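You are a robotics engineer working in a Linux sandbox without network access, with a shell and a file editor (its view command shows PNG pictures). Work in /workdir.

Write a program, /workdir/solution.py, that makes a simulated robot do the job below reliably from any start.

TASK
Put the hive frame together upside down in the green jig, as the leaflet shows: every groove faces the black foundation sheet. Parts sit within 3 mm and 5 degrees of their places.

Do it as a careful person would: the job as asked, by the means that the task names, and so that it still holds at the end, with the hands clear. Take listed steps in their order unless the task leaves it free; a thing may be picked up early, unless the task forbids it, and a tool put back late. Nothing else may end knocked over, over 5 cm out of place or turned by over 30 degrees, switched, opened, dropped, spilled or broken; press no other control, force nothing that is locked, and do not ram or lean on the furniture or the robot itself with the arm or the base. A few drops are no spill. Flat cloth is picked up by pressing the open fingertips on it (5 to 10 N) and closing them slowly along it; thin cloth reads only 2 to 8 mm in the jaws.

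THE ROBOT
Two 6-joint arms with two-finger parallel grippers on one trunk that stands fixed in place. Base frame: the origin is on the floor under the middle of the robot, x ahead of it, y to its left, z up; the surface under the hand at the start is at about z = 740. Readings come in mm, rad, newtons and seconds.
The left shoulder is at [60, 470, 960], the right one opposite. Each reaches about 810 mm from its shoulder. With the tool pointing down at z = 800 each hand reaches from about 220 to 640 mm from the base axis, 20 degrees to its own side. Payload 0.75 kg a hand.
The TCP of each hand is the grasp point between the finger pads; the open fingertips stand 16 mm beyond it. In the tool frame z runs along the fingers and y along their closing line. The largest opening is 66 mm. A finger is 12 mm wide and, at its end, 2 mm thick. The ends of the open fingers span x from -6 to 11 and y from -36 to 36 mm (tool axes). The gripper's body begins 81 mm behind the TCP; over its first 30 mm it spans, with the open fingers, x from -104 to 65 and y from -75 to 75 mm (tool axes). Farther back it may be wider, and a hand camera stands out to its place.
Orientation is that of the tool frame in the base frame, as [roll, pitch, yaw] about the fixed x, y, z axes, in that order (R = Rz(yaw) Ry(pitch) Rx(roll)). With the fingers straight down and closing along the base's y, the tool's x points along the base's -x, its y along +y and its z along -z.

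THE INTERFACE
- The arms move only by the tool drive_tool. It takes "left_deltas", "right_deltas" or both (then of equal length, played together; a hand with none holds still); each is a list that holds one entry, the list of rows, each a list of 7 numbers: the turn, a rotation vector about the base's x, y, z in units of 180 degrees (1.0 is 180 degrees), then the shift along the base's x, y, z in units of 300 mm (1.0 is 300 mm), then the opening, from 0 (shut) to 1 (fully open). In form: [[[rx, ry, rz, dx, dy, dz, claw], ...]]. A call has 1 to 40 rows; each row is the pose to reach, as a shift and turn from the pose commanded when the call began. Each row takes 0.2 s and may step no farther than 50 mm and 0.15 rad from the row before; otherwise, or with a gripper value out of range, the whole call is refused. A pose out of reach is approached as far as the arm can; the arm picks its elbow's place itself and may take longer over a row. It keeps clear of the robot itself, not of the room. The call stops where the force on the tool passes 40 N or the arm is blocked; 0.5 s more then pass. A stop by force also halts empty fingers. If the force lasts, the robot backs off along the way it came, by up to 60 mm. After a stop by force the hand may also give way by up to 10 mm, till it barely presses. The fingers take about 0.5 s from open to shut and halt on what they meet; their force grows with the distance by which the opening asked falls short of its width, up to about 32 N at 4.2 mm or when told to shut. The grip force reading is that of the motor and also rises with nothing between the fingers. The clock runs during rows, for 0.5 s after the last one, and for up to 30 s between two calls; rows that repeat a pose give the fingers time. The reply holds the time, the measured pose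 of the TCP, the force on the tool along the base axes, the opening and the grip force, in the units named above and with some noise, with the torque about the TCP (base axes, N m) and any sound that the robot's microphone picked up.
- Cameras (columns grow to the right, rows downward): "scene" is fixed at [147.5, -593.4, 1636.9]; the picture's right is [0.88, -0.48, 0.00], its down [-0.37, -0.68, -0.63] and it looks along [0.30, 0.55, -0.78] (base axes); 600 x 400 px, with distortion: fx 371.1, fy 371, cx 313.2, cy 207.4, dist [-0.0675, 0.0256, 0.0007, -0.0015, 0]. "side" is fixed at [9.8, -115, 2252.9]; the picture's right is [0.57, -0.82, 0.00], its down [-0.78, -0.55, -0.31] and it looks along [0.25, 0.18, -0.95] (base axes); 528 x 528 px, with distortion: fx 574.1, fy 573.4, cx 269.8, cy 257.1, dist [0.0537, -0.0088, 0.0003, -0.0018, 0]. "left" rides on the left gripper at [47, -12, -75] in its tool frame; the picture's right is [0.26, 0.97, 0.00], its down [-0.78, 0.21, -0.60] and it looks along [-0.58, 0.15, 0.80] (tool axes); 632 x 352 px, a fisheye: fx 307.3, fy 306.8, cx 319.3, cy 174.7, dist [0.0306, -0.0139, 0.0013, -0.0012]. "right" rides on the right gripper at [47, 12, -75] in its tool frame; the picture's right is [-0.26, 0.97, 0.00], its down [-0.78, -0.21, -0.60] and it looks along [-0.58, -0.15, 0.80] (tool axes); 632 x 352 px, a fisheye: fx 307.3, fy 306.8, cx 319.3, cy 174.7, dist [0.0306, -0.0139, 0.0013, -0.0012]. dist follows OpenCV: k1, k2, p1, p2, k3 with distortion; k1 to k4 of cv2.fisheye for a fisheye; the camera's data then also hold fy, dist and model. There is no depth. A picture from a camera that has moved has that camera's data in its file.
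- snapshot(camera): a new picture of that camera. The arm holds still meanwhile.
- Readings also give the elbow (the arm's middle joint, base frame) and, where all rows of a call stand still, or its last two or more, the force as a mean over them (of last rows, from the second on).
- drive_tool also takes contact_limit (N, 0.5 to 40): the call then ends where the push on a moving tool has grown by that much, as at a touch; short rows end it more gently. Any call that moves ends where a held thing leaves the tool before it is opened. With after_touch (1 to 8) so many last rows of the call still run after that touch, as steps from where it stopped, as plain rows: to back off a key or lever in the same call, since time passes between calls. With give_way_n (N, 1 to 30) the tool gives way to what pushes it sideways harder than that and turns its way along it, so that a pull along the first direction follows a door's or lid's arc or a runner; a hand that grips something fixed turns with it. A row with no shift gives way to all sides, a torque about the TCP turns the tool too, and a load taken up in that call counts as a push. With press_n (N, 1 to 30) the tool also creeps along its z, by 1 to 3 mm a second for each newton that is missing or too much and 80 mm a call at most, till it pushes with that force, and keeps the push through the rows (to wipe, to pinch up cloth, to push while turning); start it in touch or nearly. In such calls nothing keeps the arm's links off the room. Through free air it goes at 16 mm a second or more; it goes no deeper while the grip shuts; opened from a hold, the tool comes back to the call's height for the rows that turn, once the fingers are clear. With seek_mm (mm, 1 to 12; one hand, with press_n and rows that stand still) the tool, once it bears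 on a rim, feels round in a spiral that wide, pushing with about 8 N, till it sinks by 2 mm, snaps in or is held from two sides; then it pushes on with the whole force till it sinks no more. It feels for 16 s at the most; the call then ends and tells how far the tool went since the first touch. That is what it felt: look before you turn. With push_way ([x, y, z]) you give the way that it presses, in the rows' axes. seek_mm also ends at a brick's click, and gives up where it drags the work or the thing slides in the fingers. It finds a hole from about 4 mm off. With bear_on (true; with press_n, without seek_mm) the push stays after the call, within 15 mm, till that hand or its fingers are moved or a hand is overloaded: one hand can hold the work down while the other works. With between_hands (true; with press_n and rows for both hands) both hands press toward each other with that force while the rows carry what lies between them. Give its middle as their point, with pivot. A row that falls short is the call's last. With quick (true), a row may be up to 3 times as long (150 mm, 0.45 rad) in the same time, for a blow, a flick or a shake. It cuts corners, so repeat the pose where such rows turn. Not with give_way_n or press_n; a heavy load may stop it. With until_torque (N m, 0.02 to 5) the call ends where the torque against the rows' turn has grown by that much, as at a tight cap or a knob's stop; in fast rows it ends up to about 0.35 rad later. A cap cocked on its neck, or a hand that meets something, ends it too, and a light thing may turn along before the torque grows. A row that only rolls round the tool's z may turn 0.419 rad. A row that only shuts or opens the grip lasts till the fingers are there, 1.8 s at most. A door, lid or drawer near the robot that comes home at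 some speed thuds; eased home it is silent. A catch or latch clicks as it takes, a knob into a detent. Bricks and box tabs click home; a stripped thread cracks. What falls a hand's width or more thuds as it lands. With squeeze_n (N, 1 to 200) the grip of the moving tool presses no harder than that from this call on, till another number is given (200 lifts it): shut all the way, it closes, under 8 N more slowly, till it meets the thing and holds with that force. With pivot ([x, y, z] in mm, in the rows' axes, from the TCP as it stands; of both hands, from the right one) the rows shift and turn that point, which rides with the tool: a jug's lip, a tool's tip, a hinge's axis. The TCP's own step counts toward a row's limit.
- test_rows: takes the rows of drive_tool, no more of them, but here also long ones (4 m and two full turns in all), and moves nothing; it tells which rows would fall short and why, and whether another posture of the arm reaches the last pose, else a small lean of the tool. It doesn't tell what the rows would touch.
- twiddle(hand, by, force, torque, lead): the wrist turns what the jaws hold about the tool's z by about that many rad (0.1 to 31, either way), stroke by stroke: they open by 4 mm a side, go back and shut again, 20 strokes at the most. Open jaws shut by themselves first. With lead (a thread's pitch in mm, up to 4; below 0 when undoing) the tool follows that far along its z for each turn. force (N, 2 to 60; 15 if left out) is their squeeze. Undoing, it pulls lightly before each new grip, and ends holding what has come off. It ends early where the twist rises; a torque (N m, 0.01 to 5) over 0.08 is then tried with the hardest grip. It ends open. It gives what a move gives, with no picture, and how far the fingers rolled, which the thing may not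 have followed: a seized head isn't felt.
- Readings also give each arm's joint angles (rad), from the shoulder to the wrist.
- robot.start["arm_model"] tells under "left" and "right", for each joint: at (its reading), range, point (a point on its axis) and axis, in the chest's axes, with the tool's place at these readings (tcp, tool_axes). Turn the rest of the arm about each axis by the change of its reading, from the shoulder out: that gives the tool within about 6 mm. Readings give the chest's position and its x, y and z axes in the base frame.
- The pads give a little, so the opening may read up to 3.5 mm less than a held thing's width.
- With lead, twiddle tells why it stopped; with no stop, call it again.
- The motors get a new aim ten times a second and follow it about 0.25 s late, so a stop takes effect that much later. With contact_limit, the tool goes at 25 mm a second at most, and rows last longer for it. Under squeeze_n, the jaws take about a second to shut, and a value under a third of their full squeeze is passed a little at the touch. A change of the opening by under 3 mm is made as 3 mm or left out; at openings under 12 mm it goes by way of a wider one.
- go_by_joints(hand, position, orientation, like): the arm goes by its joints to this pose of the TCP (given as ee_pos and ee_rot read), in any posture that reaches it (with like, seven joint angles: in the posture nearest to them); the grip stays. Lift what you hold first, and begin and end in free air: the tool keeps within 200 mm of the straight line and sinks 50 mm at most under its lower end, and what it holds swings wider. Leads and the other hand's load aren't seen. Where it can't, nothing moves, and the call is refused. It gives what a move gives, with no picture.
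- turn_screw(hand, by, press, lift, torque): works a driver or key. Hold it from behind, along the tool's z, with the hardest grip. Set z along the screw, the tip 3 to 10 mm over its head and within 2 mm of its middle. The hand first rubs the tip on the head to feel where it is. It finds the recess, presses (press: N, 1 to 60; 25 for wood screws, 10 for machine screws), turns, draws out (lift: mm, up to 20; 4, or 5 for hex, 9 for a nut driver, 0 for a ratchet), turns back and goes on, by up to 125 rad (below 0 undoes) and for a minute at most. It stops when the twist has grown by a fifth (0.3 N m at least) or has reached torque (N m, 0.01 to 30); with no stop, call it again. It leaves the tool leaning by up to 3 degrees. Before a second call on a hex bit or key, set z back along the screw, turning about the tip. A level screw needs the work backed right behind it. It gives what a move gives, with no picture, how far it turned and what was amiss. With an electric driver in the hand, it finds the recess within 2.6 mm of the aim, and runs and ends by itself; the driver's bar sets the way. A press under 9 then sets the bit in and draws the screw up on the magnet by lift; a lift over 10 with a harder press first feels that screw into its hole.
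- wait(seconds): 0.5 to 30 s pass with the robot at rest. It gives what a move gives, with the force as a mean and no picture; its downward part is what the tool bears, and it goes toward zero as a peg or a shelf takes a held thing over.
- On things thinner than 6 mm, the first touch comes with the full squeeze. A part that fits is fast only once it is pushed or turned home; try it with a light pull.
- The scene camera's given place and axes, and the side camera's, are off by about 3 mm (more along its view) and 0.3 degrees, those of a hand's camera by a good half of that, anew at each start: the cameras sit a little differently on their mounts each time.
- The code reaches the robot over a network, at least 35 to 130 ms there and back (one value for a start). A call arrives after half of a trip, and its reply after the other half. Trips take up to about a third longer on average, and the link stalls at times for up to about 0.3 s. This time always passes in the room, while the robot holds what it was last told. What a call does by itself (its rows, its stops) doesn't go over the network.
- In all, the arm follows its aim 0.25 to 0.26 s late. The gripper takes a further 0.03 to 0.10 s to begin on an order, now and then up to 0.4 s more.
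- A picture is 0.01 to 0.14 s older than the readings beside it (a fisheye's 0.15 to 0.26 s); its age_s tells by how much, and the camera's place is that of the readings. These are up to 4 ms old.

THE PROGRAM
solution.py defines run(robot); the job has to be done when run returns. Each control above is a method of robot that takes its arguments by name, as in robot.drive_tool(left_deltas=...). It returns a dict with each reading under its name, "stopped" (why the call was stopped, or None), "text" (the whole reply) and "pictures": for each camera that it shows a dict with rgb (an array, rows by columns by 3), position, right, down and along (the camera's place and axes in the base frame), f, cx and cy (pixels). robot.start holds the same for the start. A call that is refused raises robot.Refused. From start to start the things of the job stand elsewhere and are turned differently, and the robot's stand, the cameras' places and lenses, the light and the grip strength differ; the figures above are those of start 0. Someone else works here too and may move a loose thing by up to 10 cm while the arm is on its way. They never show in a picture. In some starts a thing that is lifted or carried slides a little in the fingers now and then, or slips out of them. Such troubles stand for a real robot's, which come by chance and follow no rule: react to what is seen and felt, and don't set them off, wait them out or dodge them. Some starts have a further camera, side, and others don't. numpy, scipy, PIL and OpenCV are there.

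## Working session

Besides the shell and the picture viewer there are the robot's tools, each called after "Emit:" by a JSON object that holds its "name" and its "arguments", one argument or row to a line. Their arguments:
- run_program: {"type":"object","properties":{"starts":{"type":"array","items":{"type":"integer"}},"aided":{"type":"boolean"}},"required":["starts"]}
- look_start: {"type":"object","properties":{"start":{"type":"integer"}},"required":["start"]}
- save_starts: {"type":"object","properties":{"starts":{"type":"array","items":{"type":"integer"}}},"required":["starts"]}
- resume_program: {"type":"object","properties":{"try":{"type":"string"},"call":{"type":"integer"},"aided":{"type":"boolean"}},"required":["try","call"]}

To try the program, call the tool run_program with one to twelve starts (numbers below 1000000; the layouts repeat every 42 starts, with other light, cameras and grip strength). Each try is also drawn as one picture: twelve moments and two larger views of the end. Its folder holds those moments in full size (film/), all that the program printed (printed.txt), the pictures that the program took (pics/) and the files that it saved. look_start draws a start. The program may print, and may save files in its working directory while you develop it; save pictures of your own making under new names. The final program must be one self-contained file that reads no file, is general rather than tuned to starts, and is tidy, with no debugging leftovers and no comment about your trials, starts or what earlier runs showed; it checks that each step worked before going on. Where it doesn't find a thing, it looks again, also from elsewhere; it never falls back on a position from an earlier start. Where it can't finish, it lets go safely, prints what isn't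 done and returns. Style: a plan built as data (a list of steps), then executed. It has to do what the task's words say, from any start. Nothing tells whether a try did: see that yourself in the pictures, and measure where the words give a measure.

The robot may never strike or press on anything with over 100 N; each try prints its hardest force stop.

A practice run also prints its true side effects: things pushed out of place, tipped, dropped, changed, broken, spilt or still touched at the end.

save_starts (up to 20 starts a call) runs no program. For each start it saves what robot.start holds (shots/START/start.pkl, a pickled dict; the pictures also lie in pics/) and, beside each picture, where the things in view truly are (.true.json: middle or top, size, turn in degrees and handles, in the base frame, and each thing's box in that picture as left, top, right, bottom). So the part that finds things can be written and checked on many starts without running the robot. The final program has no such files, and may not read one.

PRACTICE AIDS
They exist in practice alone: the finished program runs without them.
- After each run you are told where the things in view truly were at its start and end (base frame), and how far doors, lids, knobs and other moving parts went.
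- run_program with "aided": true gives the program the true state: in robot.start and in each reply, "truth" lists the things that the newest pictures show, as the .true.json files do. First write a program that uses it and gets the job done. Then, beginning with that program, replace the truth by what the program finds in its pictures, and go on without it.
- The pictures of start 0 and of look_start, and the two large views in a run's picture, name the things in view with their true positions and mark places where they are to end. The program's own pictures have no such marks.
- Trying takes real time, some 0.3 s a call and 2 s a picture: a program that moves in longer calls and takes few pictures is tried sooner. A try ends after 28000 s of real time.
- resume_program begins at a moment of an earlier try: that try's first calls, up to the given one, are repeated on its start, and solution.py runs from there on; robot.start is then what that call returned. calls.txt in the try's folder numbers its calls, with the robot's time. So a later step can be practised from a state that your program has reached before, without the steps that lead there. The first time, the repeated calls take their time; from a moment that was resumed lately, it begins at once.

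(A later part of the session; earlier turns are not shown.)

```bash
cd /workdir; cat src/d_belief* src/e_plan*
```

```text
# ---------------------------------------------------------------------------------------------------------------------
# What is known: a Kalman filter over the arms' errors, the cameras' mounts and the things' poses

class Belief:
    """Each frame hangs on a parent (or the room) by a fixed pose and an uncertain twist."""

    WOBBLE = spread(0.003, 0.5)

    def __init__(self, frames):
        names = [(hand, part) for hand in HANDS for part in ("offset", "sag")] + list(HANDS) + list(frames)
        self.slot = {name: slice(6 * k, 6 * k + 6) for k, name in enumerate(names)}
        self.x, self.P = np.zeros(6 * len(names)), np.zeros((6 * len(names),) * 2)
        self.anchor, self.joints = {}, {}
        for hand in HANDS:
            self.loosen((hand, "offset"), np.diag([0.025, 0.025, 0.03, 0.04, 0.04, 0.04]) ** 2)
            self.loosen((hand, "sag"), np.diag([0, 0.005, 0.008, 0.02, 0.02, 0]) ** 2)
            self.reset(hand, np.eye(4), self.WOBBLE)

    def reset(self, name, T, covariance, parent=None):
        slot = self.slot[name]
        self.anchor[name] = (parent, T)
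        self.x[slot] = self.P[slot] = self.P[:, slot] = 0
        self.loosen(name, covariance)

    def loosen(self, name, covariance):
        self.P[self.slot[name], self.slot[name]] += covariance

    def set_joints(self, hand, q):
        """Take new readings; the part of the arm's error that has no model is forgotten as the arm moves."""
        travel = norm(q - self.joints.get(hand, q))
        keep, slot = np.exp(-travel / 0.5), self.slot[hand]
        self.joints[hand] = q
        self.x[slot] *= keep
        self.P[slot] *= keep
        self.P[:, slot] *= keep
        self.loosen(hand, (1 - keep ** 2) * self.WOBBLE)

    def joint_error(self, hand, q):
        return self.x[self.slot[hand, "offset"]] + self.x[self.slot[hand, "sag"]] * gravity_lever(hand, q)

    def true_joints(self, hand):
        return self.joints[hand] + self.joint_error(hand, self.joints[hand])

    def joints_for(self, hand, T):
        """The true joint angles that put the tool at T."""
        return inverse(hand, T @ inv(twist(self.x[self.slot[hand]])))

    def frame(self, name):
        """A frame's pose, and how its twist depends on the state."""
        T, B = np.eye(4), np.zeros((6, len(self.x)))
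        if name is None:
            return T, B
        parent, local = self.anchor[name]
        if name in HANDS:
            q = self.true_joints(name)
            T, J = forward(name, q), jacobian(name, q)
            B[:, self.slot[name, "offset"]], B[:, self.slot[name, "sag"]] = J, J * gravity_lever(name, q)
        else:
            T, B = self.frame(parent)
        local = local @ twist(self.x[self.slot[name]])
        B = adjoint(inv(local)) @ B
        B[:, self.slot[name]] += np.eye(6)
        return T @ local, B

    def pose(self, name):
        return self.frame(name)[0]

    def _between(self, base, name):
        (base_pose, base_B), (T, B) = self.frame(base), self.frame(name)
        T = inv(base_pose) @ T
        return T, B - adjoint(inv(T)) @ base_B

    def relative(self, base, name):
        """The pose of one frame in another, and the covariance of its twist."""
        T, B = self._between(base, name)
        return T, B @ self.P @ B.T

    def doubt(self, base, name, points):
        """Covariances, along the room's axes, of where points of one frame lie relative to another."""
        J = self.pose(name)[:3, :3] @ point_jacobian(points)
        return J @ self.relative(base, name)[1] @ J.transpose(0, 2, 1)

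    def hang(self, name, parent):
        """Let a frame ride on another parent from now on."""
        T, B = self._between(parent, name)
        change = np.eye(len(self.x))
        change[self.slot[name]] = B
        self.P = change @ self.P @ change.T
        self.anchor[name], self.x[self.slot[name]] = (parent, T), 0

    def shift(self, name, change):
        """Move a frame by a known amount, given in its own axes."""
        parent, local = self.anchor[name]
        slot, A = self.slot[name], adjoint(inv(change))
        self.anchor[name] = (parent, local @ twist(self.x[slot]) @ change)
        self.x[slot] = 0
        self.P[slot] = A @ self.P[slot]
        self.P[:, slot] = self.P[:, slot] @ A.T

    def update(self, base, name, measured, information, pull=np.zeros(6), noise=np.zeros((6, 6))):
        """Take in a measurement of one frame's pose in another."""
        before = self.x.copy()
        for _ in range(3):
            T, B = self._between(base, name)
            miss = untwist(inv(measured) @ T) + B @ (before - self.x)
            gain = self.P @ B.T @ np.linalg.inv(np.eye(6) + information @ (B @ self.P @ B.T + noise))
            self.x = before + gain @ (pull - information @ miss)
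        self.P -= gain @ information @ B @ self.P
        self.P = (self.P + self.P.T) / 2


# ---------------------------------------------------------------------------------------------------------------------
# Searching for paths, grasps, hand-overs and views. Joint angles here are true ones, not readings.

JOINT_WEIGHT = np.array([1.0, 1.0, 0.8, 0.4, 0.4, 0.25])
STAND_OFF, LEAD_IN, PATH_GAP = 50.0, 34.0, 18.0
HAND_OVER_COST, DROP_COST, ROLL_COST, SKEW_COST = 1.2, 0.035, 6.0, 0.6
Way = namedtuple("Way", "cost symmetry roll drop")


def travel(a, b):
    return norm((a - b) * JOINT_WEIGHT)


def joint_line(hand, a, b, step):
    """Evenly spaced postures after a up to b, such that the tool moves by about `step` from one to the next."""
    T = forward(hand, np.linspace(a, b, 9))
    moves = untwist(inv(T[:-1]) @ T[1:])
    count = 8 * max(norm(moves[:, 3:]).max(), 260 * norm(moves[:, :3]).max()) / step
    return np.linspace(a, b, int(count) + 2)[1:]


def find_path(hand, start, goal, on_tool, solids, others, rng):
    """Postures to pass on the way to the goal, clear of the solids and the other balls; None if there is no way."""
    def clearance(q):
        balls = arm_balls(hand, q, on_tool)
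        return balls[..., :3], np.minimum(gaps(balls, solids), ball_gaps(balls, others) - 10)

    ends, end_gaps = clearance(np.array([start, goal]))

    def is_free(a, b):
        centres, gap = clearance(joint_line(hand, a, b, 16))
        allowed = (end_gaps[:, None] - 1.5 + 0.2 * norm(centres - ends[:, None])).min(0)
        return (gap >= np.minimum(allowed, PATH_GAP)).all()

    if is_free(start, goal):
        return [goal]
    vias = []
    for T in forward(hand, np.array([start, goal])):
        inward = unit((shoulder(hand) - T[:3, 3]) * [1, 1, 0])
        shifts = [up * UP + back * inward for up in (0, 40, 110, 190) for back in (0, 50, 130)][1:]
        vias += [inverse(hand, pose(shifts) @ T), inverse(hand, T @ lift([-50, -120]))]
    mixed = start + (goal - start) * rng.uniform(0, 1, (40, 6))
    mixed += rng.normal(size=(40, 6)) * [0.3, 0.25, 0.3, 0.3, 0.3, 0.3] + [0, -0.35, 0.1, 0, 0, 0]
    vias = np.vstack(vias + [mixed])
    vias = vias[np.isfinite(strain(vias))]
    nodes = np.vstack([start, goal, vias[clearance(vias)[1].min(1) > 6]])
    lengths, checked = travel(nodes[:, None], nodes) + 0.15, set()
    for _ in range(250):
        distances, before = dijkstra(lengths, indices=1, return_predecessors=True)
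        if not np.isfinite(distances[0]):
            break
        route = [0]
        while route[-1] != 1:
            route.append(before[route[-1]])
        for i, j in zip(route, route[1:]):
            if (i, j) not in checked and not is_free(nodes[i], nodes[j]):
                lengths[i, j] = lengths[j, i] = np.inf
                break
            checked.add((i, j))
        else:
            return list(nodes[route[1:]])
    return None


def stroke_cost(hand, stops, widths, solids):
    """What it costs to pass stacks of tool poses (stop, candidate) with the fingers just open around the widths."""
    q = inverse(hand, stops)
    strains = strain(q)
    cost = (strains.max(0) + strains.mean(0)) / 2
    cost[np.abs(np.diff(q, axis=0)).max((0, 2)) > 0.9] = np.inf
    for width in np.unique(widths):
        on_tool = gripper_balls(width + FINGER_ROOM)
        bulky = np.arange(len(on_tool) + 8) >= len(on_tool) - len(BODY_BALLS)
        tightest = np.full(len(cost), 40.0)
        for stop in q:
            some = np.isfinite(cost) & (widths == width) & (tightest > 0)
            gap = gaps(arm_balls(hand, stop[some], on_tool), solids) - np.where(bulky, 5, 1)
            tightest[some] = np.minimum(tightest[some], gap.min(1))
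        cost += np.where(tightest > 0, np.clip(1 - tightest / 7, 0, 1) ** 2, np.inf)
    return cost


def grasp_stops(tools, rise):
    """Backed off, at the part, and raised with it."""
    return np.stack([tools @ lift(-STAND_OFF), tools @ lift(-0.4 * STAND_OFF), tools]
                    + [lift(rise * share) @ tools for share in (0.25, 0.6, 1)])


def picking_ways(hand, part, T, grasps, rise, solids):
    """For each grasp, the least cost of taking the part from the pose T, and the skew that this needs."""
    shape, skews = SHAPES[part], np.array(KINDS[part].skews)
    costs = np.full((len(skews), len(grasps.cost)), np.inf)
    for k, skew in enumerate(skews):
        least = SKEW_COST * abs(skew) * norm((shape.high - shape.middle)[[Y, Z]])
        some = np.flatnonzero(costs.min(0) > least + 0.3)
        stops = grasp_stops(T @ turned(shape, X, skew) @ grasps.tool[some], rise)
        costs[k, some] = least + stroke_cost(hand, stops, grasps.width[some], solids)
    return costs.min(0), skews[costs.argmin(0)]


def placing_ways(hand, kind, seat, grasps, solids):
    """For each grasp, the cheapest way to seat the part."""
    best = np.full((len(grasps.cost), 4), np.inf)
    for drop, roll, (k, symmetry) in itertools.product(kind.drops, kind.rolls, enumerate(kind.symmetries)):
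        least = DROP_COST * drop + ROLL_COST * abs(roll)
        some = np.flatnonzero(best[:, 0] > least + 0.3)
        tools = lift(drop) @ seat @ pose(R=about(X, roll)) @ symmetry @ grasps.tool[some]
        cost = least + stroke_cost(hand, grasp_stops(tools, kind.gate + LEAD_IN - drop), grasps.width[some], solids)
        better = cost < best[some, 0]
        best[some[better], 0], best[some[better], 1:] = cost[better], (k, roll, drop)
    return Way(*best.T)


def varied_best(grasps, cost, count=70):
    """The cheapest grasps, leaving out those that are much like a cheaper one; the given cost is added to theirs."""
    total = grasps.cost + cost
    order = np.argsort(total)[:np.isfinite(total).sum()]
    tools = grasps.tool[order]
    key = np.round(np.hstack([tools[:, :3, 3] / 18, tools[:, :3, Z] * 2.5, tools[:, :3, X] * 0.7])) + 0.0
    order = order[np.sort(np.unique(key, axis=0, return_index=True)[1])[:count]]
    return Grasps(grasps.tool[order], grasps.width[order], total[order])


def gripper_gap(giver, taker):
    """How near two grippers on one part come while one arrives and the other leaves."""
    balls = [moved(g.tool @ lift([0, -22, -STAND_OFF]), gripper_balls(g.width + FINGER_ROOM)) for g in (giver, taker)]
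    return min(ball_gaps(balls[0], balls[1][0]).min(), ball_gaps(balls[1][1:], balls[0][0]).min())


def find_meeting(hand, giver, taker, shape, now, solids, rng):
    """A pose for the part at which the other hand can take it over, with its cost; None if there is none."""
    count = 2500
    turns = Rotation.random(count, random_state=rng).as_matrix()
    middles = rng.uniform((330, -130, 900), (470, 130, 1100), (count, 3))
    T = pose(middles, turns) @ pose(-shape.middle)
    cost, postures = 0.002 * (middles[:, Z] - 900), []
    for name, grasp in ((hand, giver), (OTHER[hand], taker)):
        tools = T @ grasp.tool
        q = inverse(name, np.stack([tools, tools @ lift(-STAND_OFF)]))
        twisting = np.abs((np.cross(middles - tools[:, :3, 3], UP) * tools[:, :3, Y]).sum(1))
        cost += strain(q).sum(0) + 0.25 * travel(q[0], now[name]) + 0.006 * twisting
        cost[np.abs(q[0] - q[1]).max(1) > 0.7] = np.inf
        postures.append((name, q, gripper_balls(FULL_OPENING)))
    for k in np.argsort(cost)[:min(25, np.isfinite(cost).sum())]:
        a, b = (arm_balls(name, q[:, k], on_tool) for name, q, on_tool in postures)
        part = moved(T[k], part_balls(shape))
        apart = min(ball_gaps(a[:, -8:], b).min(), ball_gaps(b[:, -8:], a).min())
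        if apart > 20 and min(gaps(balls, solids).min() for balls in (a, b, part)) > 25:
            return cost[k], T[k]
    return None


def find_hand_over(hand, givers, takers, shape, now, solids, rng):
    """The cheapest (cost, giver, taker, pose of the part) among the grasps of this hand and of the other."""
    facing = givers.tool[:, :3, Z] @ takers.tool[:, :3, Z].T
    costs = givers.cost[:, None] + takers.cost + HAND_OVER_COST + 0.8 * np.maximum(facing, 0)
    best, meetings = (np.inf, None, None, None), 0
    for i, j in zip(*np.unravel_index(np.argsort(costs, axis=None)[:2500], costs.shape)):
        if costs[i, j] > best[0] - 0.2 or meetings == 14:
            break
        giver, taker = pick_out(givers, i), pick_out(takers, j)
        gap = gripper_gap(giver, taker)
        cost = costs[i, j] + 0.05 * max(0, 26 - gap)
        if gap > 12 and cost < best[0] - 0.1:
            meetings += 1
            meeting = find_meeting(hand, giver, taker, shape, now, solids, rng)
            if meeting and cost + 0.3 * meeting[0] < best[0]:
                best = (cost + 0.3 * meeting[0], giver, taker, meeting[1])
    return best


def part_balls(shape):
    points = shape.grid(24)
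    return np.column_stack([points, np.full(len(points), 2.0)])


Sight = namedtuple("Sight", "points doubts distance facing", defaults=((120, 280), None))


def doubts_after(sight, eyes, seen):
    """The covariances of the sight's points after a picture from each of the eyes."""
    lines = sight.points - eyes[:, None]
    across = np.eye(3) - unit(lines)[..., None] * unit(lines)[..., None, :]
    sharpness = seen / (0.1 + 0.0014 * norm(lines)) ** 2
    return np.linalg.inv(np.linalg.inv(sight.doubts + 1e-3 * np.eye(3)) + across * sharpness[..., None, None])


def doubt_size(doubts):
    """Root mean square deviation; height counts less."""
    return np.sqrt((np.diagonal(doubts, axis1=-2, axis2=-1) @ [1, 1, 0.25]).mean(-1))


def rank_views(hand, lens, mount, sight, now, solids, blockers, keep_off, rng):
    """Postures, best first, from which the hand's camera sees the sight's points, with the doubts left after each."""
    count, on_tool = 5000, gripper_balls(FULL_OPENING)
    fingers = moved(inv(mount), finger_balls(FULL_OPENING))
    aims = lens.rays(rng.uniform(lens.size * [0.3, 0.15], lens.size * [0.7, 0.8], (400, 2)))
    aims = aims[~behind_balls(aims * 200, fingers, 9)]
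    aims = aims[rng.integers(len(aims), size=count)]
    targets = sight.points[rng.integers(len(sight.points), size=count)]
    targets += rng.integers(2, size=(count, 1)) * (sight.points.mean(0) - targets)
    back = unit(rng.normal(size=(count, 3)))
    back[:, Z] = np.abs(back[:, Z]) + 0.2
    eyes = targets + unit(back) * rng.uniform(*sight.distance, (count, 1))
    turns = frame_along(-back, rng.normal(size=(count, 3))) @ frame_along(aims, [1, 0, 0]).transpose(0, 2, 1)
    q = np.vstack([now, inverse(hand, pose(eyes, turns) @ inv(mount))])
    q = q[np.isfinite(strain(q))]
    cameras = forward(hand, q) @ mount
    eyes, local = cameras[:, :3, 3], apply(inv(cameras), sight.points)
    seen = lens.shows(lens.project(local), 25) & (local[..., Z] > 20) & ~behind_balls(local, fingers, 6)
    seen &= ~behind_balls(local, moved(inv(cameras), blockers), 4)
    seen &= ~behind_boxes(eyes, sight.points, [solid for solid in solids if solid is not UNSEEN])
    if sight.facing is not None:
        seen &= np.abs(unit(sight.points - eyes[:, None]) @ sight.facing) > 0.55
    after = doubts_after(sight, eyes, seen)
    cost = np.log(doubt_size(after)) + view_effort(q, now) + np.where(seen.any(1), 0, np.inf)
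    order = np.argsort(cost)[:min(400, np.isfinite(cost).sum())]
    order = order[gaps(arm_balls(hand, q[order], on_tool), solids).min(1) > 22]
    unlike = []
    for k in order:
        if len(unlike) < 12 and (norm(eyes[unlike] - eyes[k]) > 45).all():
            if ball_gaps(arm_balls(hand, q[k], on_tool), keep_off).min() > 32:
                unlike.append(k)
    return list(zip(q[unlike], after[unlike]))


def view_effort(q, now):
    return 0.08 * travel(q, now) + 0.1 * strain(q)
```

```bash
cd /workdir; cat src/f_robot*
```

```text
# ---------------------------------------------------------------------------------------------------------------------
# Driving the soft arms

CREEP_STEP, CREEP_ROW, CREEP_GAIN = 6.0, 1.6, 0.4


class Arm:
    """Turns wanted joint readings into rows, leading each joint by its sag and by the play that its friction leaves."""

    PLAY = np.array([0.0028, 0.014, 0.0065, 0.002, 0.002, 0.002])
    SAG = np.array([0, 0.013, 0.009, 0.02, 0.02, 0])
    SOFT = 0.3

    def __init__(self, hand):
        self.hand = hand
        self.command, self.in_step = None, False
        self.asked = self.opening = FULL_OPENING

    def resting(self, q):
        return q - self.SAG * gravity_lever(self.hand, q)

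    def commands(self, now, path):
        """The commands for a path of readings; each joint's play is taken up before it has to move."""
        path = np.vstack([now, path, path[-1]])
        index = np.arange(len(path))
        going = path[np.minimum(index + 5, index[-1])] - path[np.maximum(index - 6, 0)]
        return self.resting(path) + self.PLAY * np.tanh(going / (self.SOFT * self.PLAY))

    def calls(self, commands):
        """The rows for the commands, call by call."""
        commands, steps = np.maximum(commands, [-9, -9, STRAIGHT_ELBOW + 0.12, -9, -9, -9]), []
        for a, b in zip([self.command, *commands], commands):
            steps += list(joint_line(self.hand, a, b, 37))
        for batch in np.split(np.array(steps), range(40, len(steps), 40)):
            origin, T = forward(self.hand, self.command), forward(self.hand, batch)
            turns = Rotation.from_matrix(T[:, :3, :3] @ origin[:3, :3].T).as_rotvec() / np.pi
            rows = np.column_stack([turns, (T - origin)[:, :3, 3] / 300, np.full(len(T), self.asked / FULL_OPENING)])
            self.command = batch[-1]
            yield rows.tolist()


def tool_reading(reply, hand):
    return pose(reply[hand + "_ee_pos"], Rotation.from_euler("xyz", reply[hand + "_ee_rot"]).as_matrix())


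class Cell:
    """The robot with what it knows of its work place: moving, looking and gripping."""

    def __init__(self, robot):
        self.robot, self.rng = robot, np.random.default_rng(0)
        pictures = robot.start["pictures"]
        self.fixed_cameras = [name for name in pictures if name not in HANDS]
        self.belief = Belief(list(SHAPES) + [(name, "camera") for name in pictures])
        self.arms = {hand: Arm(hand) for hand in HANDS}
        self.lenses = {name: Lens(data) for name, data in pictures.items()}
        self.mounts, self.greys = {}, {}
        self.known, self.placed, self.taken, self.held, self.grooves = [], [], set(), {}, {}
        self.surveyed, self.reserved = False, {}
        self.read(robot.start)
        for name, data in pictures.items():
            if name in HANDS:
                self.mounts[name] = inv(tool_reading(robot.start, name)) @ camera_pose(data)
                self.belief.reset((name, "camera"), self.mounts[name], spread(0.003, (1.2, 1.2, 1.8)), name)
            else:
                self.belief.reset((name, "camera"), camera_pose(data), spread(0.005, (3, 3, 6)))

    def read(self, reply):
        for hand, arm in self.arms.items():
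            self.belief.set_joints(hand, inverse(hand, tool_reading(reply, hand)))
            arm.opening = reply[hand + "_opening"]

    # The model of the room

    def solids(self, *left_out):
        things = [(T, shape.boxes) for shape, T in self.things(*left_out)]
        return [FURNITURE] + things + ([] if self.surveyed else [UNSEEN])

    def things(self, *left_out):
        return [(SHAPES[name], self.belief.pose(name)) for name in self.known if name not in left_out]

    def balls(self, hand):
        return arm_balls(hand, self.belief.true_joints(hand), gripper_balls(self.arms[hand].opening))

    def load(self, hand):
        """The balls of the gripper and of what it holds."""
        balls = gripper_balls(max(self.arms[hand].opening, self.arms[hand].asked))
        if hand not in self.held:
            return balls
        return np.vstack([balls, moved(self.in_hand(hand), part_balls(SHAPES[self.held[hand]]))])

    def in_hand(self, hand):
        return self.belief.relative(hand, self.held[hand])[0]

    # Moving

    def order(self, control, **arguments):
        try:
            return getattr(self.robot, control)(**arguments)
        except self.robot.Refused as refusal:
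            for arm in self.arms.values():
                arm.in_step = False
            raise Setback(f"{control} was refused: {refusal}") from None

    def drive(self, hand, commands):
        """Send commands; False if the arm was stopped on the way."""
        arm, arrived = self.arms[hand], True
        for rows in arm.calls(commands):
            reply = self.order("drive_tool", **{hand + "_deltas": [rows]})
            self.read(reply)
            if reply["stopped"] or "out of reach" in reply["text"]:
                arm.command, arm.in_step, arrived = self.belief.joints[hand], False, False
                break
        for holder, part in list(self.held.items()):
            if self.arms[holder].opening < 0.3 * KINDS[part].grasps.width.min():
                self.belief.hang(self.held.pop(holder), None)
                self.forget(part)
                raise Setback(f"the {part} left the {holder} hand")
        return arrived

    def follow(self, hand, path):
        """Pass true joint angles; False if the arm was stopped on the way."""
        readings = path - self.belief.joint_error(hand, np.array(path))
        return self.drive(hand, self.arms[hand].commands(self.belief.joints[hand], readings))

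    def get_in_step(self, hand):
        """Make the commanded pose a known one."""
        arm = self.arms[hand]
        if not arm.in_step:
            q = self.belief.joints[hand]
            arm.command = arm.resting(q)
            T = forward(hand, arm.command)
            self.read(self.order("go_by_joints", hand=hand, position=T[:3, 3].tolist(), like=np.insert(q, 2, 0).tolist(),
                                 orientation=Rotation.from_matrix(T[:3, :3]).as_euler("xyz").tolist()))
            arm.in_step = True

    def path_to(self, hand, goal):
        return find_path(hand, self.belief.true_joints(hand), goal, self.load(hand), self.solids(self.held.get(hand)),
                         self.balls(OTHER[hand]), self.rng)

    def pass_through(self, hand, corners):
        self.get_in_step(hand)
        path = [self.belief.true_joints(hand)]
        for corner in corners:
            path += [*joint_line(hand, path[-1], corner, 26 if hand in self.held else 34), corner]
        if not self.follow(hand, path[1:]):
            raise Setback(f"the {hand} arm was stopped")

    def go(self, hand, goal):
        """Go round all things to a posture; an idle other arm makes way."""
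        other = OTHER[hand]
        crowded = ball_gaps(arm_balls(hand, goal, self.load(hand)), self.balls(other)).min() < 45
        if crowded and other not in self.held:
            self.park(other)
        corners = self.path_to(hand, goal)
        if corners is None and other not in self.held:
            self.park(other)
            corners = self.path_to(hand, goal)
        if corners is None:
            raise Setback(f"no way for the {hand} arm")
        self.pass_through(hand, corners)

    def park(self, hand):
        goal = np.array([0.35, -0.2, 1.6, 0.0, 1.4, 0.0])
        corners = self.path_to(hand, goal)
        if corners is None:
            raise Setback(f"no way back for the {hand} arm")
        self.pass_through(hand, corners)

    def straight(self, hand, T, step):
        """The postures that move the tool straight to T."""
        start = self.belief.pose(hand)
        change = untwist(inv(start) @ T)
        count = int(max(norm(change[3:]), 200 * norm(change[:3])) / step) + 1
        path = self.belief.joints_for(hand, start @ twist(np.outer(np.arange(1, count + 1) / count, change)))
        if np.abs(np.diff(np.vstack([self.belief.true_joints(hand), path]), axis=0)).max() > 0.6:
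            raise Setback(f"the {hand} arm can't move straight there")
        return path

    def slide(self, hand, T):
        if not self.follow(hand, self.straight(hand, T, 8)):
            raise Setback(f"the {hand} arm was stopped")

    def creep(self, hand, T, onward, point=np.zeros(3), push=3.0):
        """Go onward to T in short, slow steps that keep a point of the tool in line. False if held up.

        What the point falls short of one step is added to the next, up to `push` mm.
        """
        def miss(goal):
            return ((goal - self.belief.pose(hand)) @ np.r_[point, 1])[:3]

        aside, along, stalls = np.zeros(3), 0.0, 0
        for _ in range(70):
            ahead = miss(T) @ onward
            if ahead < 1.0 or stalls == 3:
                break
            step = min(ahead, CREEP_STEP)
            goal = pose((step - ahead) * onward) @ T
            if not self.follow(hand, self.straight(hand, pose(aside + along * onward) @ goal, CREEP_ROW)):
                return False
            short = miss(goal) @ onward
            aside = aside + CREEP_GAIN * (miss(goal) - short * onward)
            aside, along = aside - shrunk(aside, 3), np.clip(along + CREEP_GAIN * short, -2, push)
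            stalls = stalls + 1 if step - short < 0.6 else 0
        return ahead < 1.0

    def stir(self, hand):
        """Ease off upward with two small level circles."""
        angles = np.linspace(0, 4 * np.pi, 25)
        shifts = about(Z, angles)[..., X] * 4 * np.sin(angles / 4)[:, None] + np.linspace(0, 5 * UP, 25)
        self.drive(hand, inverse(hand, pose(shifts) @ forward(hand, self.arms[hand].command)))

    def set_opening(self, hand, opening):
        arm = self.arms[hand]
        if opening != arm.asked:
            arm.asked = min(opening, FULL_OPENING)
            self.drive(hand, [arm.command] * 4)

    # Looking

    def snap(self, camera):
        data = self.order("snapshot", camera=camera)["pictures"][camera]
        if camera in HANDS:
            self.belief.set_joints(camera, inverse(camera, camera_pose(data) @ inv(self.mounts[camera])))
        return self.develop(camera, data)

    def develop(self, camera, data):
        picture = Picture(data, self.belief.pose((camera, "camera")), self.blockers(self.belief, camera),
                          self.greys.get(camera))
        self.greys[camera] = picture.grey
        return picture

    def blockers(self, belief, camera):
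        """The balls of the arms in a camera's frame."""
        balls = [moved(belief.pose(hand), finger_balls(self.arms[hand].opening)) if hand == camera
                 else self.balls(hand) for hand in HANDS]
        return moved(inv(belief.pose((camera, "camera"))), np.vstack(balls))

    def scene(self, belief, camera, left_out):
        to_camera = inv(belief.pose((camera, "camera")))
        return [(SHAPES[name], to_camera @ belief.pose(name)) for name in self.known if name != left_out]

    def slack(self, name, turn, shift):
        """A covariance for how a thing may have slid: between the pads if it is held, else on what it stands on."""
        for hand, part in self.held.items():
            if part == name:
                return spread(turn * np.array([0.15, 1, 0.15]), shift * np.array([1, 0.05, 1]), inv(self.in_hand(hand)))
        level = pose(SHAPES[name].middle, self.belief.pose(name)[:3, :3].T)
        sliding = spread(turn * np.array([0.3, 0.3, 1]), shift * np.array([1, 1, 0.3 if name in self.taken else 0.1]), level)
        return sliding + spread((0.5 * turn * (name in KINDS), 0, 0), 0)

    def slacks(self, name):
        """Ever wider allowances for a thing having moved since it was last seen."""
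        sizes = [(0.04, 3), (0.15, 10), (0.35, 18)]
        if name in self.placed or name == "jig":
            sizes = [] if name in ("jig", "sheet") else sizes[:1]
        return [self.slack(name, *size) for size in sizes[:3 if name in self.held.values() else 2]]

    def measure(self, camera, picture, name):
        """Fit one thing to a picture. True if it is there, False if it is not, None if the picture doesn't tell."""
        eye, others = (camera, "camera"), self.scene(self.belief, camera, name)
        guess, covariance = self.belief.relative(eye, name)
        edge_on, best, fits = SHAPES[name].is_edge_on(guess), None, []
        for doubt, slack in enumerate([0] + ([] if edge_on else self.slacks(name))):
            fit = fit_shape(picture, SHAPES[name], guess, covariance + slack, others, self.rng)
            if fit is None:
                break
            fits.append(fit)
            merit = fit.matched - 0.07 * doubt - (0.15 if doubt and fit.seen < 25 else 0)
            if merit > 0.5 and fit.filled > 0.7 and surprise(fit, guess, covariance + slack) < 30:
                if best is None or merit > best[0]:
                    best = (merit, fit, slack)
                if best[0] > 0.72:
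                    break
        if best is None:
            return False if fits and fits[0].seen > 60 and fits[0].matched < (0.2 if edge_on else 0.35) else None
        _, fit, slack = best
        self.belief.loosen(name, slack)
        self.belief.update(eye, name, fit.pose, fit.information, fit.pull, fit.noise)
        if name in KINDS and KINDS[name].groove and name not in self.placed and fit.matched > 0.65:
            self.weigh_groove(name, groove_evidence(picture, SHAPES[name], KINDS[name].groove, fit.pose, others))
        return True

    def weigh_groove(self, name, evidence):
        """Turn the part over in the model when most pictures have its groove on the other face."""
        self.grooves[name] += evidence
        if self.grooves[name] < 0:
            self.belief.shift(name, turned(SHAPES[name], KINDS[name].groove.along))
            self.grooves[name] *= -1

    def look(self, camera, names, picture=None):
        picture = picture or self.snap(camera)
        names = [name for name in dict.fromkeys(["jig", *names]) if name in self.known and name != self.held.get(camera)]
        return {name: self.measure(camera, picture, name) for name in names}

    def foresee(self, hand, q, names):
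        """The belief as it should be after a picture of some things from the posture q."""
        belief, eye = copy.deepcopy(self.belief), (hand, "camera")
        belief.set_joints(hand, q - belief.joint_error(hand, q))
        view = View(self.lenses[hand], self.blockers(belief, hand))
        for name in names:
            T = belief.relative(eye, name)[0]
            edges = outline(view, SHAPES[name], T, self.scene(belief, hand, name))
            if not too_few(edges):
                downward = unit(belief.pose(eye)[:3, 3] - apply(belief.pose(name), edges.points))[:, Z]
                weight = np.where(edges.crease, 0.1, 0.5) * np.clip(downward / 0.55, 0.4, 1) ** 2
                weight[edges.colour == PALE_ON_WHITE] *= 0.3
                information, _ = edge_information(view.lens, T, edges, weight, 0 * weight)
                belief.update(eye, name, T, information, noise=fit_noise(T, edges))
        return belief

    def viewpoints(self, hand, sight):
        self.set_opening(hand, FULL_OPENING)
        other = self.balls(OTHER[hand])
        keep_off = np.vstack([other, self.reserved.get(OTHER[hand], other)])
        return rank_views(hand, self.lenses[hand], self.belief.relative(hand, (hand, "camera"))[0], sight,
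                          self.belief.true_joints(hand), self.solids(), other, keep_off, self.rng)

    def try_to_go(self, hand, q):
        if travel(q, self.belief.true_joints(hand)) > 0:
            corners = self.path_to(hand, q)
            if corners is None:
                return False
            self.pass_through(hand, corners)
        return True

    def aim(self, hand, sight, names, doubts, worth=np.inf):
        """Put the camera where a picture of some things leaves the least doubts(belief). With `worth`, it has to be
        a new place that leaves less than that."""
        now, options = self.belief.true_joints(hand), []
        for q, _ in self.viewpoints(hand, sight):
            left = doubt_size(doubts(self.foresee(hand, q, names)))
            if worth == np.inf or (left < worth and travel(q, now) > 0.15):
                options.append((np.log(left) + view_effort(q, now), q))
        return any(self.try_to_go(hand, q) for _, q in sorted(options, key=lambda option: option[0])[:4])

    def add(self, name, T, turn, shift):
        """Take a thing as standing at about T; turn and shift are deviations along the room's axes."""
        self.belief.reset(name, T, spread(turn, shift, pose(SHAPES[name].middle, T[:3, :3].T)))
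        self.grooves[name] = 1
        if name not in self.known:
            self.known.append(name)

    def forget(self, name):
        if name in self.known:
            self.known.remove(name)

    # Gripping

    def grip(self, hand, part, width, skew):
        """Shut the fingers on a part; the pads centre and align it. False if they don't find it."""
        self.set_opening(hand, 0)
        if not max(width - 4, 0.3 * width) < self.arms[hand].opening < width + 2.5:
            return False
        self.belief.shift(part, turned(SHAPES[part], X, skew))
        self.belief.hang(part, hand)
        self.belief.loosen(part, spread(0.2 * abs(skew), 10 * abs(skew)))
        T, middle = self.belief.relative(hand, part)[0], SHAPES[part].middle
        self.belief.loosen(part, spread((0.04, 0.015, 0.04), (0.7, 3, 0.7), inv(T)))
        normal = T[:3, np.abs(T[Y, :3]).argmax()]
        T = twist(np.r_[np.cross(normal * np.sign(normal[Y]), [0, 1, 0]), 0, 0, 0]) @ T
        T[Y, 3] -= apply(T, [middle])[0, Y]
        to_tool = adjoint(T)
        self.belief.update(hand, part, T, to_tool.T @ np.diag([1, 0, 1, 0, 0, 0] / np.float64(0.012 ** 2)
                                                              + [0, 0, 0, 0, 1 / 0.4 ** 2, 0]) @ to_tool)
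        self.held = {hand: part}
        return True
```

```bash
cd /workdir; cat src/g_job*
```

```text
# ---------------------------------------------------------------------------------------------------------------------
# The job

ATTEMPTS = 7
END_SIDES = {"end bar A": 1, "end bar B": -1}
AREAS = {"middle": box((500, 620), (-160, -50, 60, 170), (TABLE_Z,)),
         "right": box((380, 520, 660), (-480, -380, -280, -170), (TABLE_Z,)),
         "left": box((380, 520, 660), (160, 270, 380, 490), (TABLE_Z + 50,))}
ANY_YAW = np.radians(np.arange(0, 360, 5))
YAWS = {"jig": ANY_YAW[:36], "leaflet": np.radians(np.arange(-130, -50, 2.5))}


class Job(Cell):
    """The steps of the assembly."""

    # Finding things

    def sweep(self, hand, area, count):
        """Pictures of an area from well above it, each with its camera's pose."""
        views, doubts = [], np.tile(400 * np.eye(3), (len(area), 1, 1))
        for _ in range(count):
            for q, after in self.viewpoints(hand, Sight(area, doubts, (330, 460)))[:5]:
                if self.try_to_go(hand, q):
                    doubts, picture = after, self.snap(hand)
                    self.look(hand, [], picture)
                    views.append((picture, self.belief.pose((hand, "camera"))))
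                    break
        return views

    def fixed_views(self):
        return [(self.snap(camera), self.belief.pose((camera, "camera"))) for camera in self.fixed_cameras]

    def find_group(self, group, views):
        members = {name: T for name, T in GROUPS[group].items() if name not in self.taken}
        score, T = Evidence(views, self.things(*members)).find_standing(
            [(SHAPES[name], local) for name, local in members.items()], YAWS.get(group, ANY_YAW))
        if score < 0.27:
            return False
        for name, local in members.items():
            tilt = 0.015 if name in (*END_BARS, "sheet", "leaflet") else 0.002
            self.add(name, T @ local, (tilt, tilt, 0.06), (15, 15, 0.3) if group in YAWS else (6, 6, 0.4))
        return True

    def find_jig(self):
        """Find the jig, and from it the first estimate of each arm's errors."""
        self.forget("jig")
        views = {}
        for hand in HANDS:
            self.get_in_step(hand)
            views.update(zip([hand], self.sweep(hand, AREAS["middle"], 1)))
        views = {**dict(zip(self.fixed_cameras, self.fixed_views())), **views}
        if not self.find_group("jig", views.values()):
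            raise Setback("the jig was not found")
        seen = {camera: self.look(camera, [], picture)["jig"] for camera, (picture, _) in views.items()}
        if not all(seen.get(hand) for hand in HANDS):
            raise Setback("the jig was not seen by both hands")

    def survey(self):
        """Find the rest and the rack with their parts, and the leaflet."""
        views = []
        for hand in HANDS:
            views += self.sweep(hand, AREAS["middle"], 1) + self.sweep(hand, AREAS[hand], 2)
        fixed = self.fixed_views()
        missing = [group for group in GROUPS if group not in self.known and not self.find_group(group, views + fixed)]
        if missing:
            raise Setback("not found: " + ", ".join(missing))
        for camera, (picture, _) in zip(self.fixed_cameras, fixed):
            self.look(camera, ["leaflet"], picture)
        self.surveyed = True

    def company(self, part):
        """The things to fit along with a part: those in the jig, and those that it came with."""
        group = next(names for names in GROUPS.values() if part in names)
        return ["jig", *self.placed, part] + [name for name in group if part not in self.taken and name not in self.taken]

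    def key_points(self, part):
        shape = SHAPES[part]
        reach = 0.85 * (shape.high - shape.middle)
        return np.unique(shape.middle + box(*((-r, r) if r > 50 else (0,) for r in reach)), axis=0)

    def inspect(self, hand, part):
        """Look at a part until its place and the side of its groove are clear. False if it is not there."""
        groove, points, seen = KINDS[part].groove, self.key_points(part), False

        def doubts(belief):
            return belief.doubt(hand, part, points)

        for count in range(4):
            T = self.belief.pose(part)
            unsure = groove is not None and self.grooves[part] < 1.5
            if seen and not unsure and doubt_size(doubts(self.belief)) < 3:
                break
            sight = Sight(apply(T, points), doubts(self.belief) + np.eye(3), (150, 300),
                          T[:3, :3] @ groove.facing if unsure else None)
            if self.aim(hand, sight, [part], doubts, 1e3 if count else np.inf):
                there = self.look(hand, self.company(part))[part]
                if there is False and not seen:
                    return False
                seen = seen or there
        return bool(seen)

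    def nearer_hand(self, part):
        return min(HANDS, key=lambda hand: norm(self.belief.pose(part)[:3, 3] - shoulder(hand)))

    def locate(self, part):
        if part not in self.known or not self.inspect(self.nearer_hand(part), part):
            self.rediscover(part)

    def rediscover(self, part):
        """Search for a part that is not where it was: with the things that it came with, else wherever it fell."""
        group = next(group for group, names in GROUPS.items() if part in names)
        hand, last = self.nearer_hand(part), self.belief.pose(part)
        centre = last[:3, 3] * [1, 1, 0] + TABLE_Z * UP
        self.forget(part)
        self.park(OTHER[hand])
        close = self.sweep(hand, centre + box((-140, 0, 140), (-140, 0, 140), (20,)), 3)
        views = close + self.fixed_views()
        if part not in self.taken and self.find_group(group, views) and self.inspect(self.nearer_hand(part), part):
            return
        self.forget(part)
        for score, T in Evidence(views, self.things()).find_fallen(SHAPES[part], centre, self.rng):
            if score > 0.3:
                self.add(part, settle_turn(close, SHAPES[part], T, self.things(), self.rng), 0.07, 7)
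                self.grooves[part] = 0
                if self.inspect(self.nearer_hand(part), part):
                    self.taken.add(part)
                    return
                self.forget(part)
                self.belief.reset(part, last, 0)
        raise Setback(f"the {part} was not found")

    # Where the parts belong

    def seat(self, part, height=0.0):
        """The pose for a part at a height over its seat, in line with what it has to enter."""
        jig = self.belief.pose("jig")
        if part == "top bar":
            return jig @ lift(height)
        if part in END_BARS:
            side = END_SIDES[part]
            necks = apply(self.belief.relative("jig", "top bar")[0], [(-SLOT_X, 0, 0), (SLOT_X, 0, 0)])
            return jig @ pose((side * SLOT_X, necks[(side * necks[:, X]).argmax(), Y], height), about(Z, -side * np.pi / 2))
        z = NOTCH_Z if part == "bottom bar" else min(SHEET_Z + height, NOTCH_Z)
        left, right = (apply(self.belief.relative("jig", name)[0], [(0, 0, z)])[0] for name in END_BARS)
        turn = about(Z, np.arctan2(*(left - right)[[Y, X]]))
        return jig @ pose((*(left + right)[:2] / 2, height + (NOTCH_Z if part == "bottom bar" else SHEET_Z)), turn)

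    def mates(self, part):
        """What the part has to enter."""
        return ["jig"] if part == "top bar" else ["top bar"] if part in END_BARS else list(END_BARS)

    def offset_from(self, part, T):
        """How far the part's middle is off the pose T, along the room's axes, and by what angle it is turned."""
        middle, actual = [SHAPES[part].middle], self.belief.pose(part)
        turn = min(norm(untwist(inv(T @ symmetry) @ actual)[:3]) for symmetry in KINDS[part].symmetries)
        return (apply(actual, middle) - apply(T, middle))[0], turn

    def is_seated(self, part):
        shift, turn = self.offset_from(part, self.seat(part))
        return norm(shift) < 2.5 and turn < 0.07

    # Choosing grasps

    def rise(self, part):
        """How far a part has to be lifted to come clear."""
        balls, solids = moved(self.belief.pose(part), part_balls(SHAPES[part])), self.solids(part)
        return next((h for h in range(40, 170, 10) if gaps(moved(lift(h), balls), solids).min() > 14), 170)

    def postures(self):
        return {hand: self.belief.true_joints(hand) for hand in HANDS}

    def picking(self, hand, part, grasps):
        return picking_ways(hand, part, self.belief.pose(part), grasps, self.rise(part), self.solids(part))

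    def placing(self, hand, part, grasps):
        return placing_ways(hand, KINDS[part], self.seat(part), grasps, self.solids(part))

    def choose_grasp(self, part):
        """The hand and grasp with which the part gets home most easily, be it by way of the other hand."""
        grasps, solids = KINDS[part].grasps, self.solids(part)
        picking = {hand: self.picking(hand, part, grasps)[0] for hand in HANDS}
        placing = {hand: self.placing(hand, part, grasps).cost for hand in HANDS}
        options = []
        for hand in HANDS:
            for onward in (placing[hand], 20):
                total = grasps.cost + picking[hand] + onward
                options.append((total.min(), hand, pick_out(grasps, total.argmin())))
        for hand in HANDS:
            givers, takers = varied_best(grasps, picking[hand]), varied_best(grasps, placing[OTHER[hand]])
            least = givers.cost.min(initial=np.inf) + takers.cost.min(initial=np.inf) + HAND_OVER_COST
            if least < min(option[0] for option in options):
                cost, giver, _, _ = find_hand_over(hand, givers, takers, SHAPES[part], self.postures(), solids, self.rng)
                options.append((cost, hand, giver))
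        cost, hand, grasp = min(options, key=lambda option: option[0])
        if not np.isfinite(cost):
            raise Setback(f"the {part} can't be gripped where it is")
        return hand, grasp

    def own_grasp(self, hand):
        return Grasps(inv(self.in_hand(hand))[None], np.array([self.arms[hand].opening + 0.6]), np.zeros(1))

    def choose_hand_over(self, hand, part, direct_cost):
        """The other hand's grasp and the pose at which to pass the part, if that is better than the direct way."""
        if direct_cost < HAND_OVER_COST + 0.5:
            return None
        grasps, own = KINDS[part].grasps, self.own_grasp(hand)
        setting = (SHAPES[part], self.postures(), self.solids(part), self.rng)
        takers = varied_best(grasps, self.placing(OTHER[hand], part, grasps).cost, 200)
        cost, _, taker, T = find_hand_over(hand, own, takers, *setting)
        if not np.isfinite(min(cost, direct_cost)):
            finals = varied_best(grasps, self.placing(hand, part, grasps).cost, 4)
            middles = varied_best(grasps, self.rng.uniform(0, 1, len(grasps.cost)), 200)
            passable = [any(gripper_gap(pick_out(middles, i), pick_out(finals, j)) > 16 for j in range(len(finals.cost)))
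                        for i in range(len(middles.cost))]
            cost, _, taker, T = find_hand_over(hand, own, pick_out(middles, np.array(passable)), *setting)
        return (taker, T) if cost < direct_cost - 0.5 else None

    # Handling a part

    def close_in(self, hand, part, grasp, skew=0):
        """Bring the fingers round a part and shut them."""
        def tool(back):
            return self.belief.pose(part) @ turned(SHAPES[part], X, skew) @ grasp.tool @ lift(-back)

        self.set_opening(hand, FULL_OPENING)
        self.go(hand, self.belief.joints_for(hand, tool(STAND_OFF)))
        expected = tool(0)
        if self.look(hand, self.company(part))[part] is False or norm((tool(0) - expected)[:3, 3]) > 15:
            raise Setback(f"the {part} is not where it was")
        self.set_opening(hand, grasp.width + FINGER_ROOM)
        if not (self.creep(hand, tool(0), tool(0)[:3, Z]) and self.grip(hand, part, grasp.width, skew)):
            self.let_go(hand, grasp.width)
            raise Setback(f"the {hand} hand missed the {part}")

    def let_go(self, hand, width):
        self.set_opening(hand, width + FINGER_ROOM)
        self.slide(hand, self.belief.pose(hand) @ lift(-STAND_OFF))

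    def pick(self, part):
        hand, grasp = self.choose_grasp(part)
        rise, neighbours = self.rise(part), [name for name in self.company(part)[1:] if name in self.known]
        self.close_in(hand, part, grasp, self.picking(hand, part, pick_out(grasp, None))[1][0])
        self.taken.add(part)
        self.slide(hand, lift(rise) @ self.belief.pose(hand))
        for name in neighbours:
            self.belief.loosen(name, self.slack(name, *((0.01, 0.3) if name in self.placed else (0.03, 2))))
        self.look(hand, neighbours)

    def hand_over(self, hand, part, taker, T):
        other, width = OTHER[hand], self.own_grasp(hand).width[0]
        self.go(hand, self.belief.joints_for(hand, T @ inv(self.in_hand(hand))))
        self.belief.loosen(part, self.slack(part, 0.04, 2))
        if not self.inspect(other, part):
            raise Setback(f"the {part} was not seen in the {hand} hand")
        if gripper_gap(pick_out(self.own_grasp(hand), 0), taker) < 7:
            raise Setback(f"the {part} has slid too far in the {hand} hand")
        self.close_in(other, part, taker)
        self.let_go(hand, width)

    def watch(self, hand, part, accuracy, looks):
        """Let the hand look, from where it tells most, at the part's tips and at what they have to enter."""
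        tips, names, seen = KINDS[part].tips, self.company(part), False

        def doubts(belief):
            return np.array([min((belief.doubt(mate, part, tip[None])[0] for mate in self.mates(part)), key=np.trace)
                             for tip in tips])

        for count in range(looks):
            now = doubts(self.belief)
            if seen and doubt_size(now) < accuracy:
                break
            points = apply(self.belief.pose(part), tips)
            sight = Sight(np.vstack([points + 15 * UP, points - 25 * UP]), np.vstack([now, now]))
            if self.aim(hand, sight, names, doubts, 0.9 * doubt_size(now) if seen else 1e3 if count else np.inf):
                seen = self.look(hand, names)[part] or seen
            elif seen:
                break
        return seen

    def carrying(self, hand, part, way, height):
        """The tool's pose that holds the part at a height over its seat."""
        return self.seat(part, height) @ pose(R=about(X, way.roll)) @ inv(self.in_hand(hand))

    def descend(self, hand, part, way, height, push=3.0):
        tips = apply(self.in_hand(hand), KINDS[part].tips)
        return self.creep(hand, self.carrying(hand, part, way, height), -UP, tips.mean(0), push)

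    def height(self, part):
        tips = KINDS[part].tips
        return (apply(self.belief.pose(part), tips) - apply(self.seat(part), tips))[:, Z].max()

    def lower(self, hand, part, way):
        """Line the part up under the eyes of both hands and lower it, stirring where it catches. False if it won't go."""
        kind = KINDS[part]
        self.descend(hand, part, way, kind.gate + 9)
        self.belief.loosen(part, self.slack(part, 0.003, 0.2))
        for camera in (hand, OTHER[hand]):
            self.look(camera, self.company(part))
        for push in (3, 5, 8):
            arrived = self.descend(hand, part, way, way.drop, push)
            self.belief.loosen(part, self.slack(part, 0.015, 1))
            self.jostle()
            self.look(hand, self.company(part))
            self.watch(OTHER[hand], part, 1.0, 2)
            if self.height(part) < max(way.drop + 4.5, kind.caught if push > 3 or arrived else 0):
                return True
            if not arrived:
                self.stir(hand)
        return False

    def jostle(self):
        """Allow for the parts in the jig having been nudged."""
        for name in self.placed:
            turn, shift = ((0.001, 0.001, 0.003), 0.3) if name == "top bar" else (0.01, 0.3)
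            self.belief.loosen(name, spread(turn, shift))

    def put(self, hand, part, way):
        kind, other = KINDS[part], OTHER[hand]
        self.belief.shift(part, kind.symmetries[int(way.symmetry)])
        stops = grasp_stops(self.carrying(hand, part, way, 0), kind.gate + LEAD_IN)
        self.reserved = {hand: arm_balls(hand, inverse(hand, stops), self.load(hand)).reshape(-1, 4)}
        if ball_gaps(self.balls(other), self.reserved[hand]).min() < 30:
            self.park(other)
        self.go(hand, self.belief.joints_for(hand, self.carrying(hand, part, way, kind.gate + LEAD_IN)))
        self.belief.loosen(part, self.slack(part, 0.04, 2))
        self.look(hand, self.company(part))
        if not self.watch(other, part, 0.45, 4):
            raise Setback(f"the {part} was not seen in the {hand} hand")
        way = pick_out(placing_ways(hand, kind._replace(symmetries=[np.eye(4)]), self.seat(part), self.own_grasp(hand),
                                    self.solids(part)), 0)
        if not np.isfinite(way.cost):
            raise Setback(f"the {part} has slid too far in the {hand} hand")
        if not self.lower(hand, part, way):
            self.slide(hand, self.carrying(hand, part, way, kind.gate + LEAD_IN))
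            raise Setback(f"the {part} did not go in")
        fall, width = max(self.height(part), 0), self.release(hand)
        self.belief.shift(part, inv(self.belief.pose(part)) @ self.seat(part))
        self.belief.loosen(part, spread(0.02 + 0.0005 * fall, (1.5, 1.5, 2 + 0.5 * fall)))
        self.let_go(hand, width)
        self.reserved = {}
        self.jostle()
        self.look(hand, self.company(part))
        if not self.watch(other, part, 0.5, 3):
            raise Setback(f"the {part} was not seen in its seat")

    def release(self, hand):
        """Take the part as no longer riding on the hand; gives the width of the grip."""
        width = self.own_grasp(hand).width[0]
        self.belief.hang(self.held.pop(hand), None)
        return width

    def set_down(self, hand):
        """Lay what the hand holds on a free spot of the table, as flat as the grip allows."""
        if hand not in self.held:
            return
        part, own, count = self.held[hand], self.own_grasp(hand), 3000
        shape, solids = SHAPES[part], self.solids(part)
        lying = np.array([T @ turned(shape, axis) for T in lying_poses(shape) for axis in (X, Y, Z)])
        tilts = self.rng.normal(size=(count, 3)) * self.rng.choice([0, 0.1, 0.3, 0.6], (count, 1)) * [1, 1, 0]
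        spots = self.rng.uniform((290, -420, 0), (520, 420, 0), (count, 3))
        T = (pose(spots, about(Z, self.rng.uniform(0, 2 * np.pi, count)) @ Rotation.from_rotvec(tilts).as_matrix())
             @ lying[self.rng.integers(len(lying), size=count)])
        T = lift(TABLE_Z + 1 - apply(T, shape.grid(1e3))[..., Z].min(1)) @ T
        cost = stroke_cost(hand, grasp_stops(T @ own.tool, STAND_OFF), np.repeat(own.width, count), solids)
        cost += 0.1 * apply(T, [shape.middle])[:, 0, Z]
        cost += 0.1 * (40 - gaps(moved(lift(40) @ T, part_balls(shape)), solids).min(1))
        cost += 0.2 * (40 - gaps(moved(T, part_balls(shape)), solids[1:]).min(1))
        if not np.isfinite(cost.min()):
            raise Setback(f"there is no room to lay down the {part}")
        tool = T[cost.argmin()] @ own.tool[0]
        self.go(hand, self.belief.joints_for(hand, lift(STAND_OFF) @ tool))
        self.creep(hand, tool, -UP)
        self.let_go(hand, self.release(hand))
        self.belief.loosen(part, spread(0.1, 5))

    def bring(self, part):
        """Get the part from wherever it is into its seat."""
        if not self.held:
            self.locate(part)
            if self.is_seated(part):
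                return
            self.pick(part)
        for _ in range(3):
            hand, = self.held
            way = pick_out(self.placing(hand, part, self.own_grasp(hand)), 0)
            passing = self.choose_hand_over(hand, part, way.cost)
            if passing:
                self.hand_over(hand, part, *passing)
            elif np.isfinite(way.cost):
                self.put(hand, part, way)
                return
        if part != "sheet":
            self.set_down(*self.held)
        raise Setback(f"no hand can take the {part} to its seat")

    def fit(self, part):
        self.bring(part)
        if not self.is_seated(part):
            raise Setback(f"the {part} is not in its seat")
        self.placed.append(part)

    def check(self):
        """Make sure that no bar has left its seat while the others went in; the sheet is shut in by them."""
        for part in self.placed:
            if part != "sheet" and not self.is_seated(part):
                self.belief.loosen(part, self.slack(part, 0.04, 3))
                if not (self.watch(self.nearer_hand(part), part, 0.7, 3) and self.is_seated(part)):
                    raise Setback(f"the {part} has left its seat")

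    def stand_back(self):
        for hand in HANDS:
            self.park(hand)

    def attempt(self, title, step, *arguments):
        """Try a step until it works; False if it never does."""
        for _ in range(ATTEMPTS):
            self.reserved = {}
            try:
                step(self, *arguments)
                return True
            except (Setback, np.linalg.LinAlgError) as setback:
                print(f"Trying to {title}: {setback}.")
        return False

    def give_up(self):
        """Lay down what is held and take the hands away, as far as that works."""
        for hand in list(self.held):
            self.attempt("lay down what is held", Job.set_down, hand)
        for hand in HANDS:
            self.attempt(f"take the {hand} hand away", Job.park, hand)


PLAN = [
    ("find the jig", Job.find_jig),
    ("find the parts", Job.survey),
    ("lay in the top bar", Job.fit, "top bar"),
    ("stand the left end bar on it", Job.fit, "end bar A"),
    ("stand the right end bar on it", Job.fit, "end bar B"),
    ("slide in the sheet", Job.fit, "sheet"),
    ("set the bottom bar on top", Job.fit, "bottom bar"),
    ("check the frame", Job.check),
    ("take the hands away", Job.stand_back),
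]


def run(robot):
    job = Job(robot)
    for number, step in enumerate(PLAN):
        if not job.attempt(*step):
            job.give_up()
            print(f"Not done: {'; '.join(title for title, *_ in PLAN[number:])}.")
            return
    print("The frame is together.")
```

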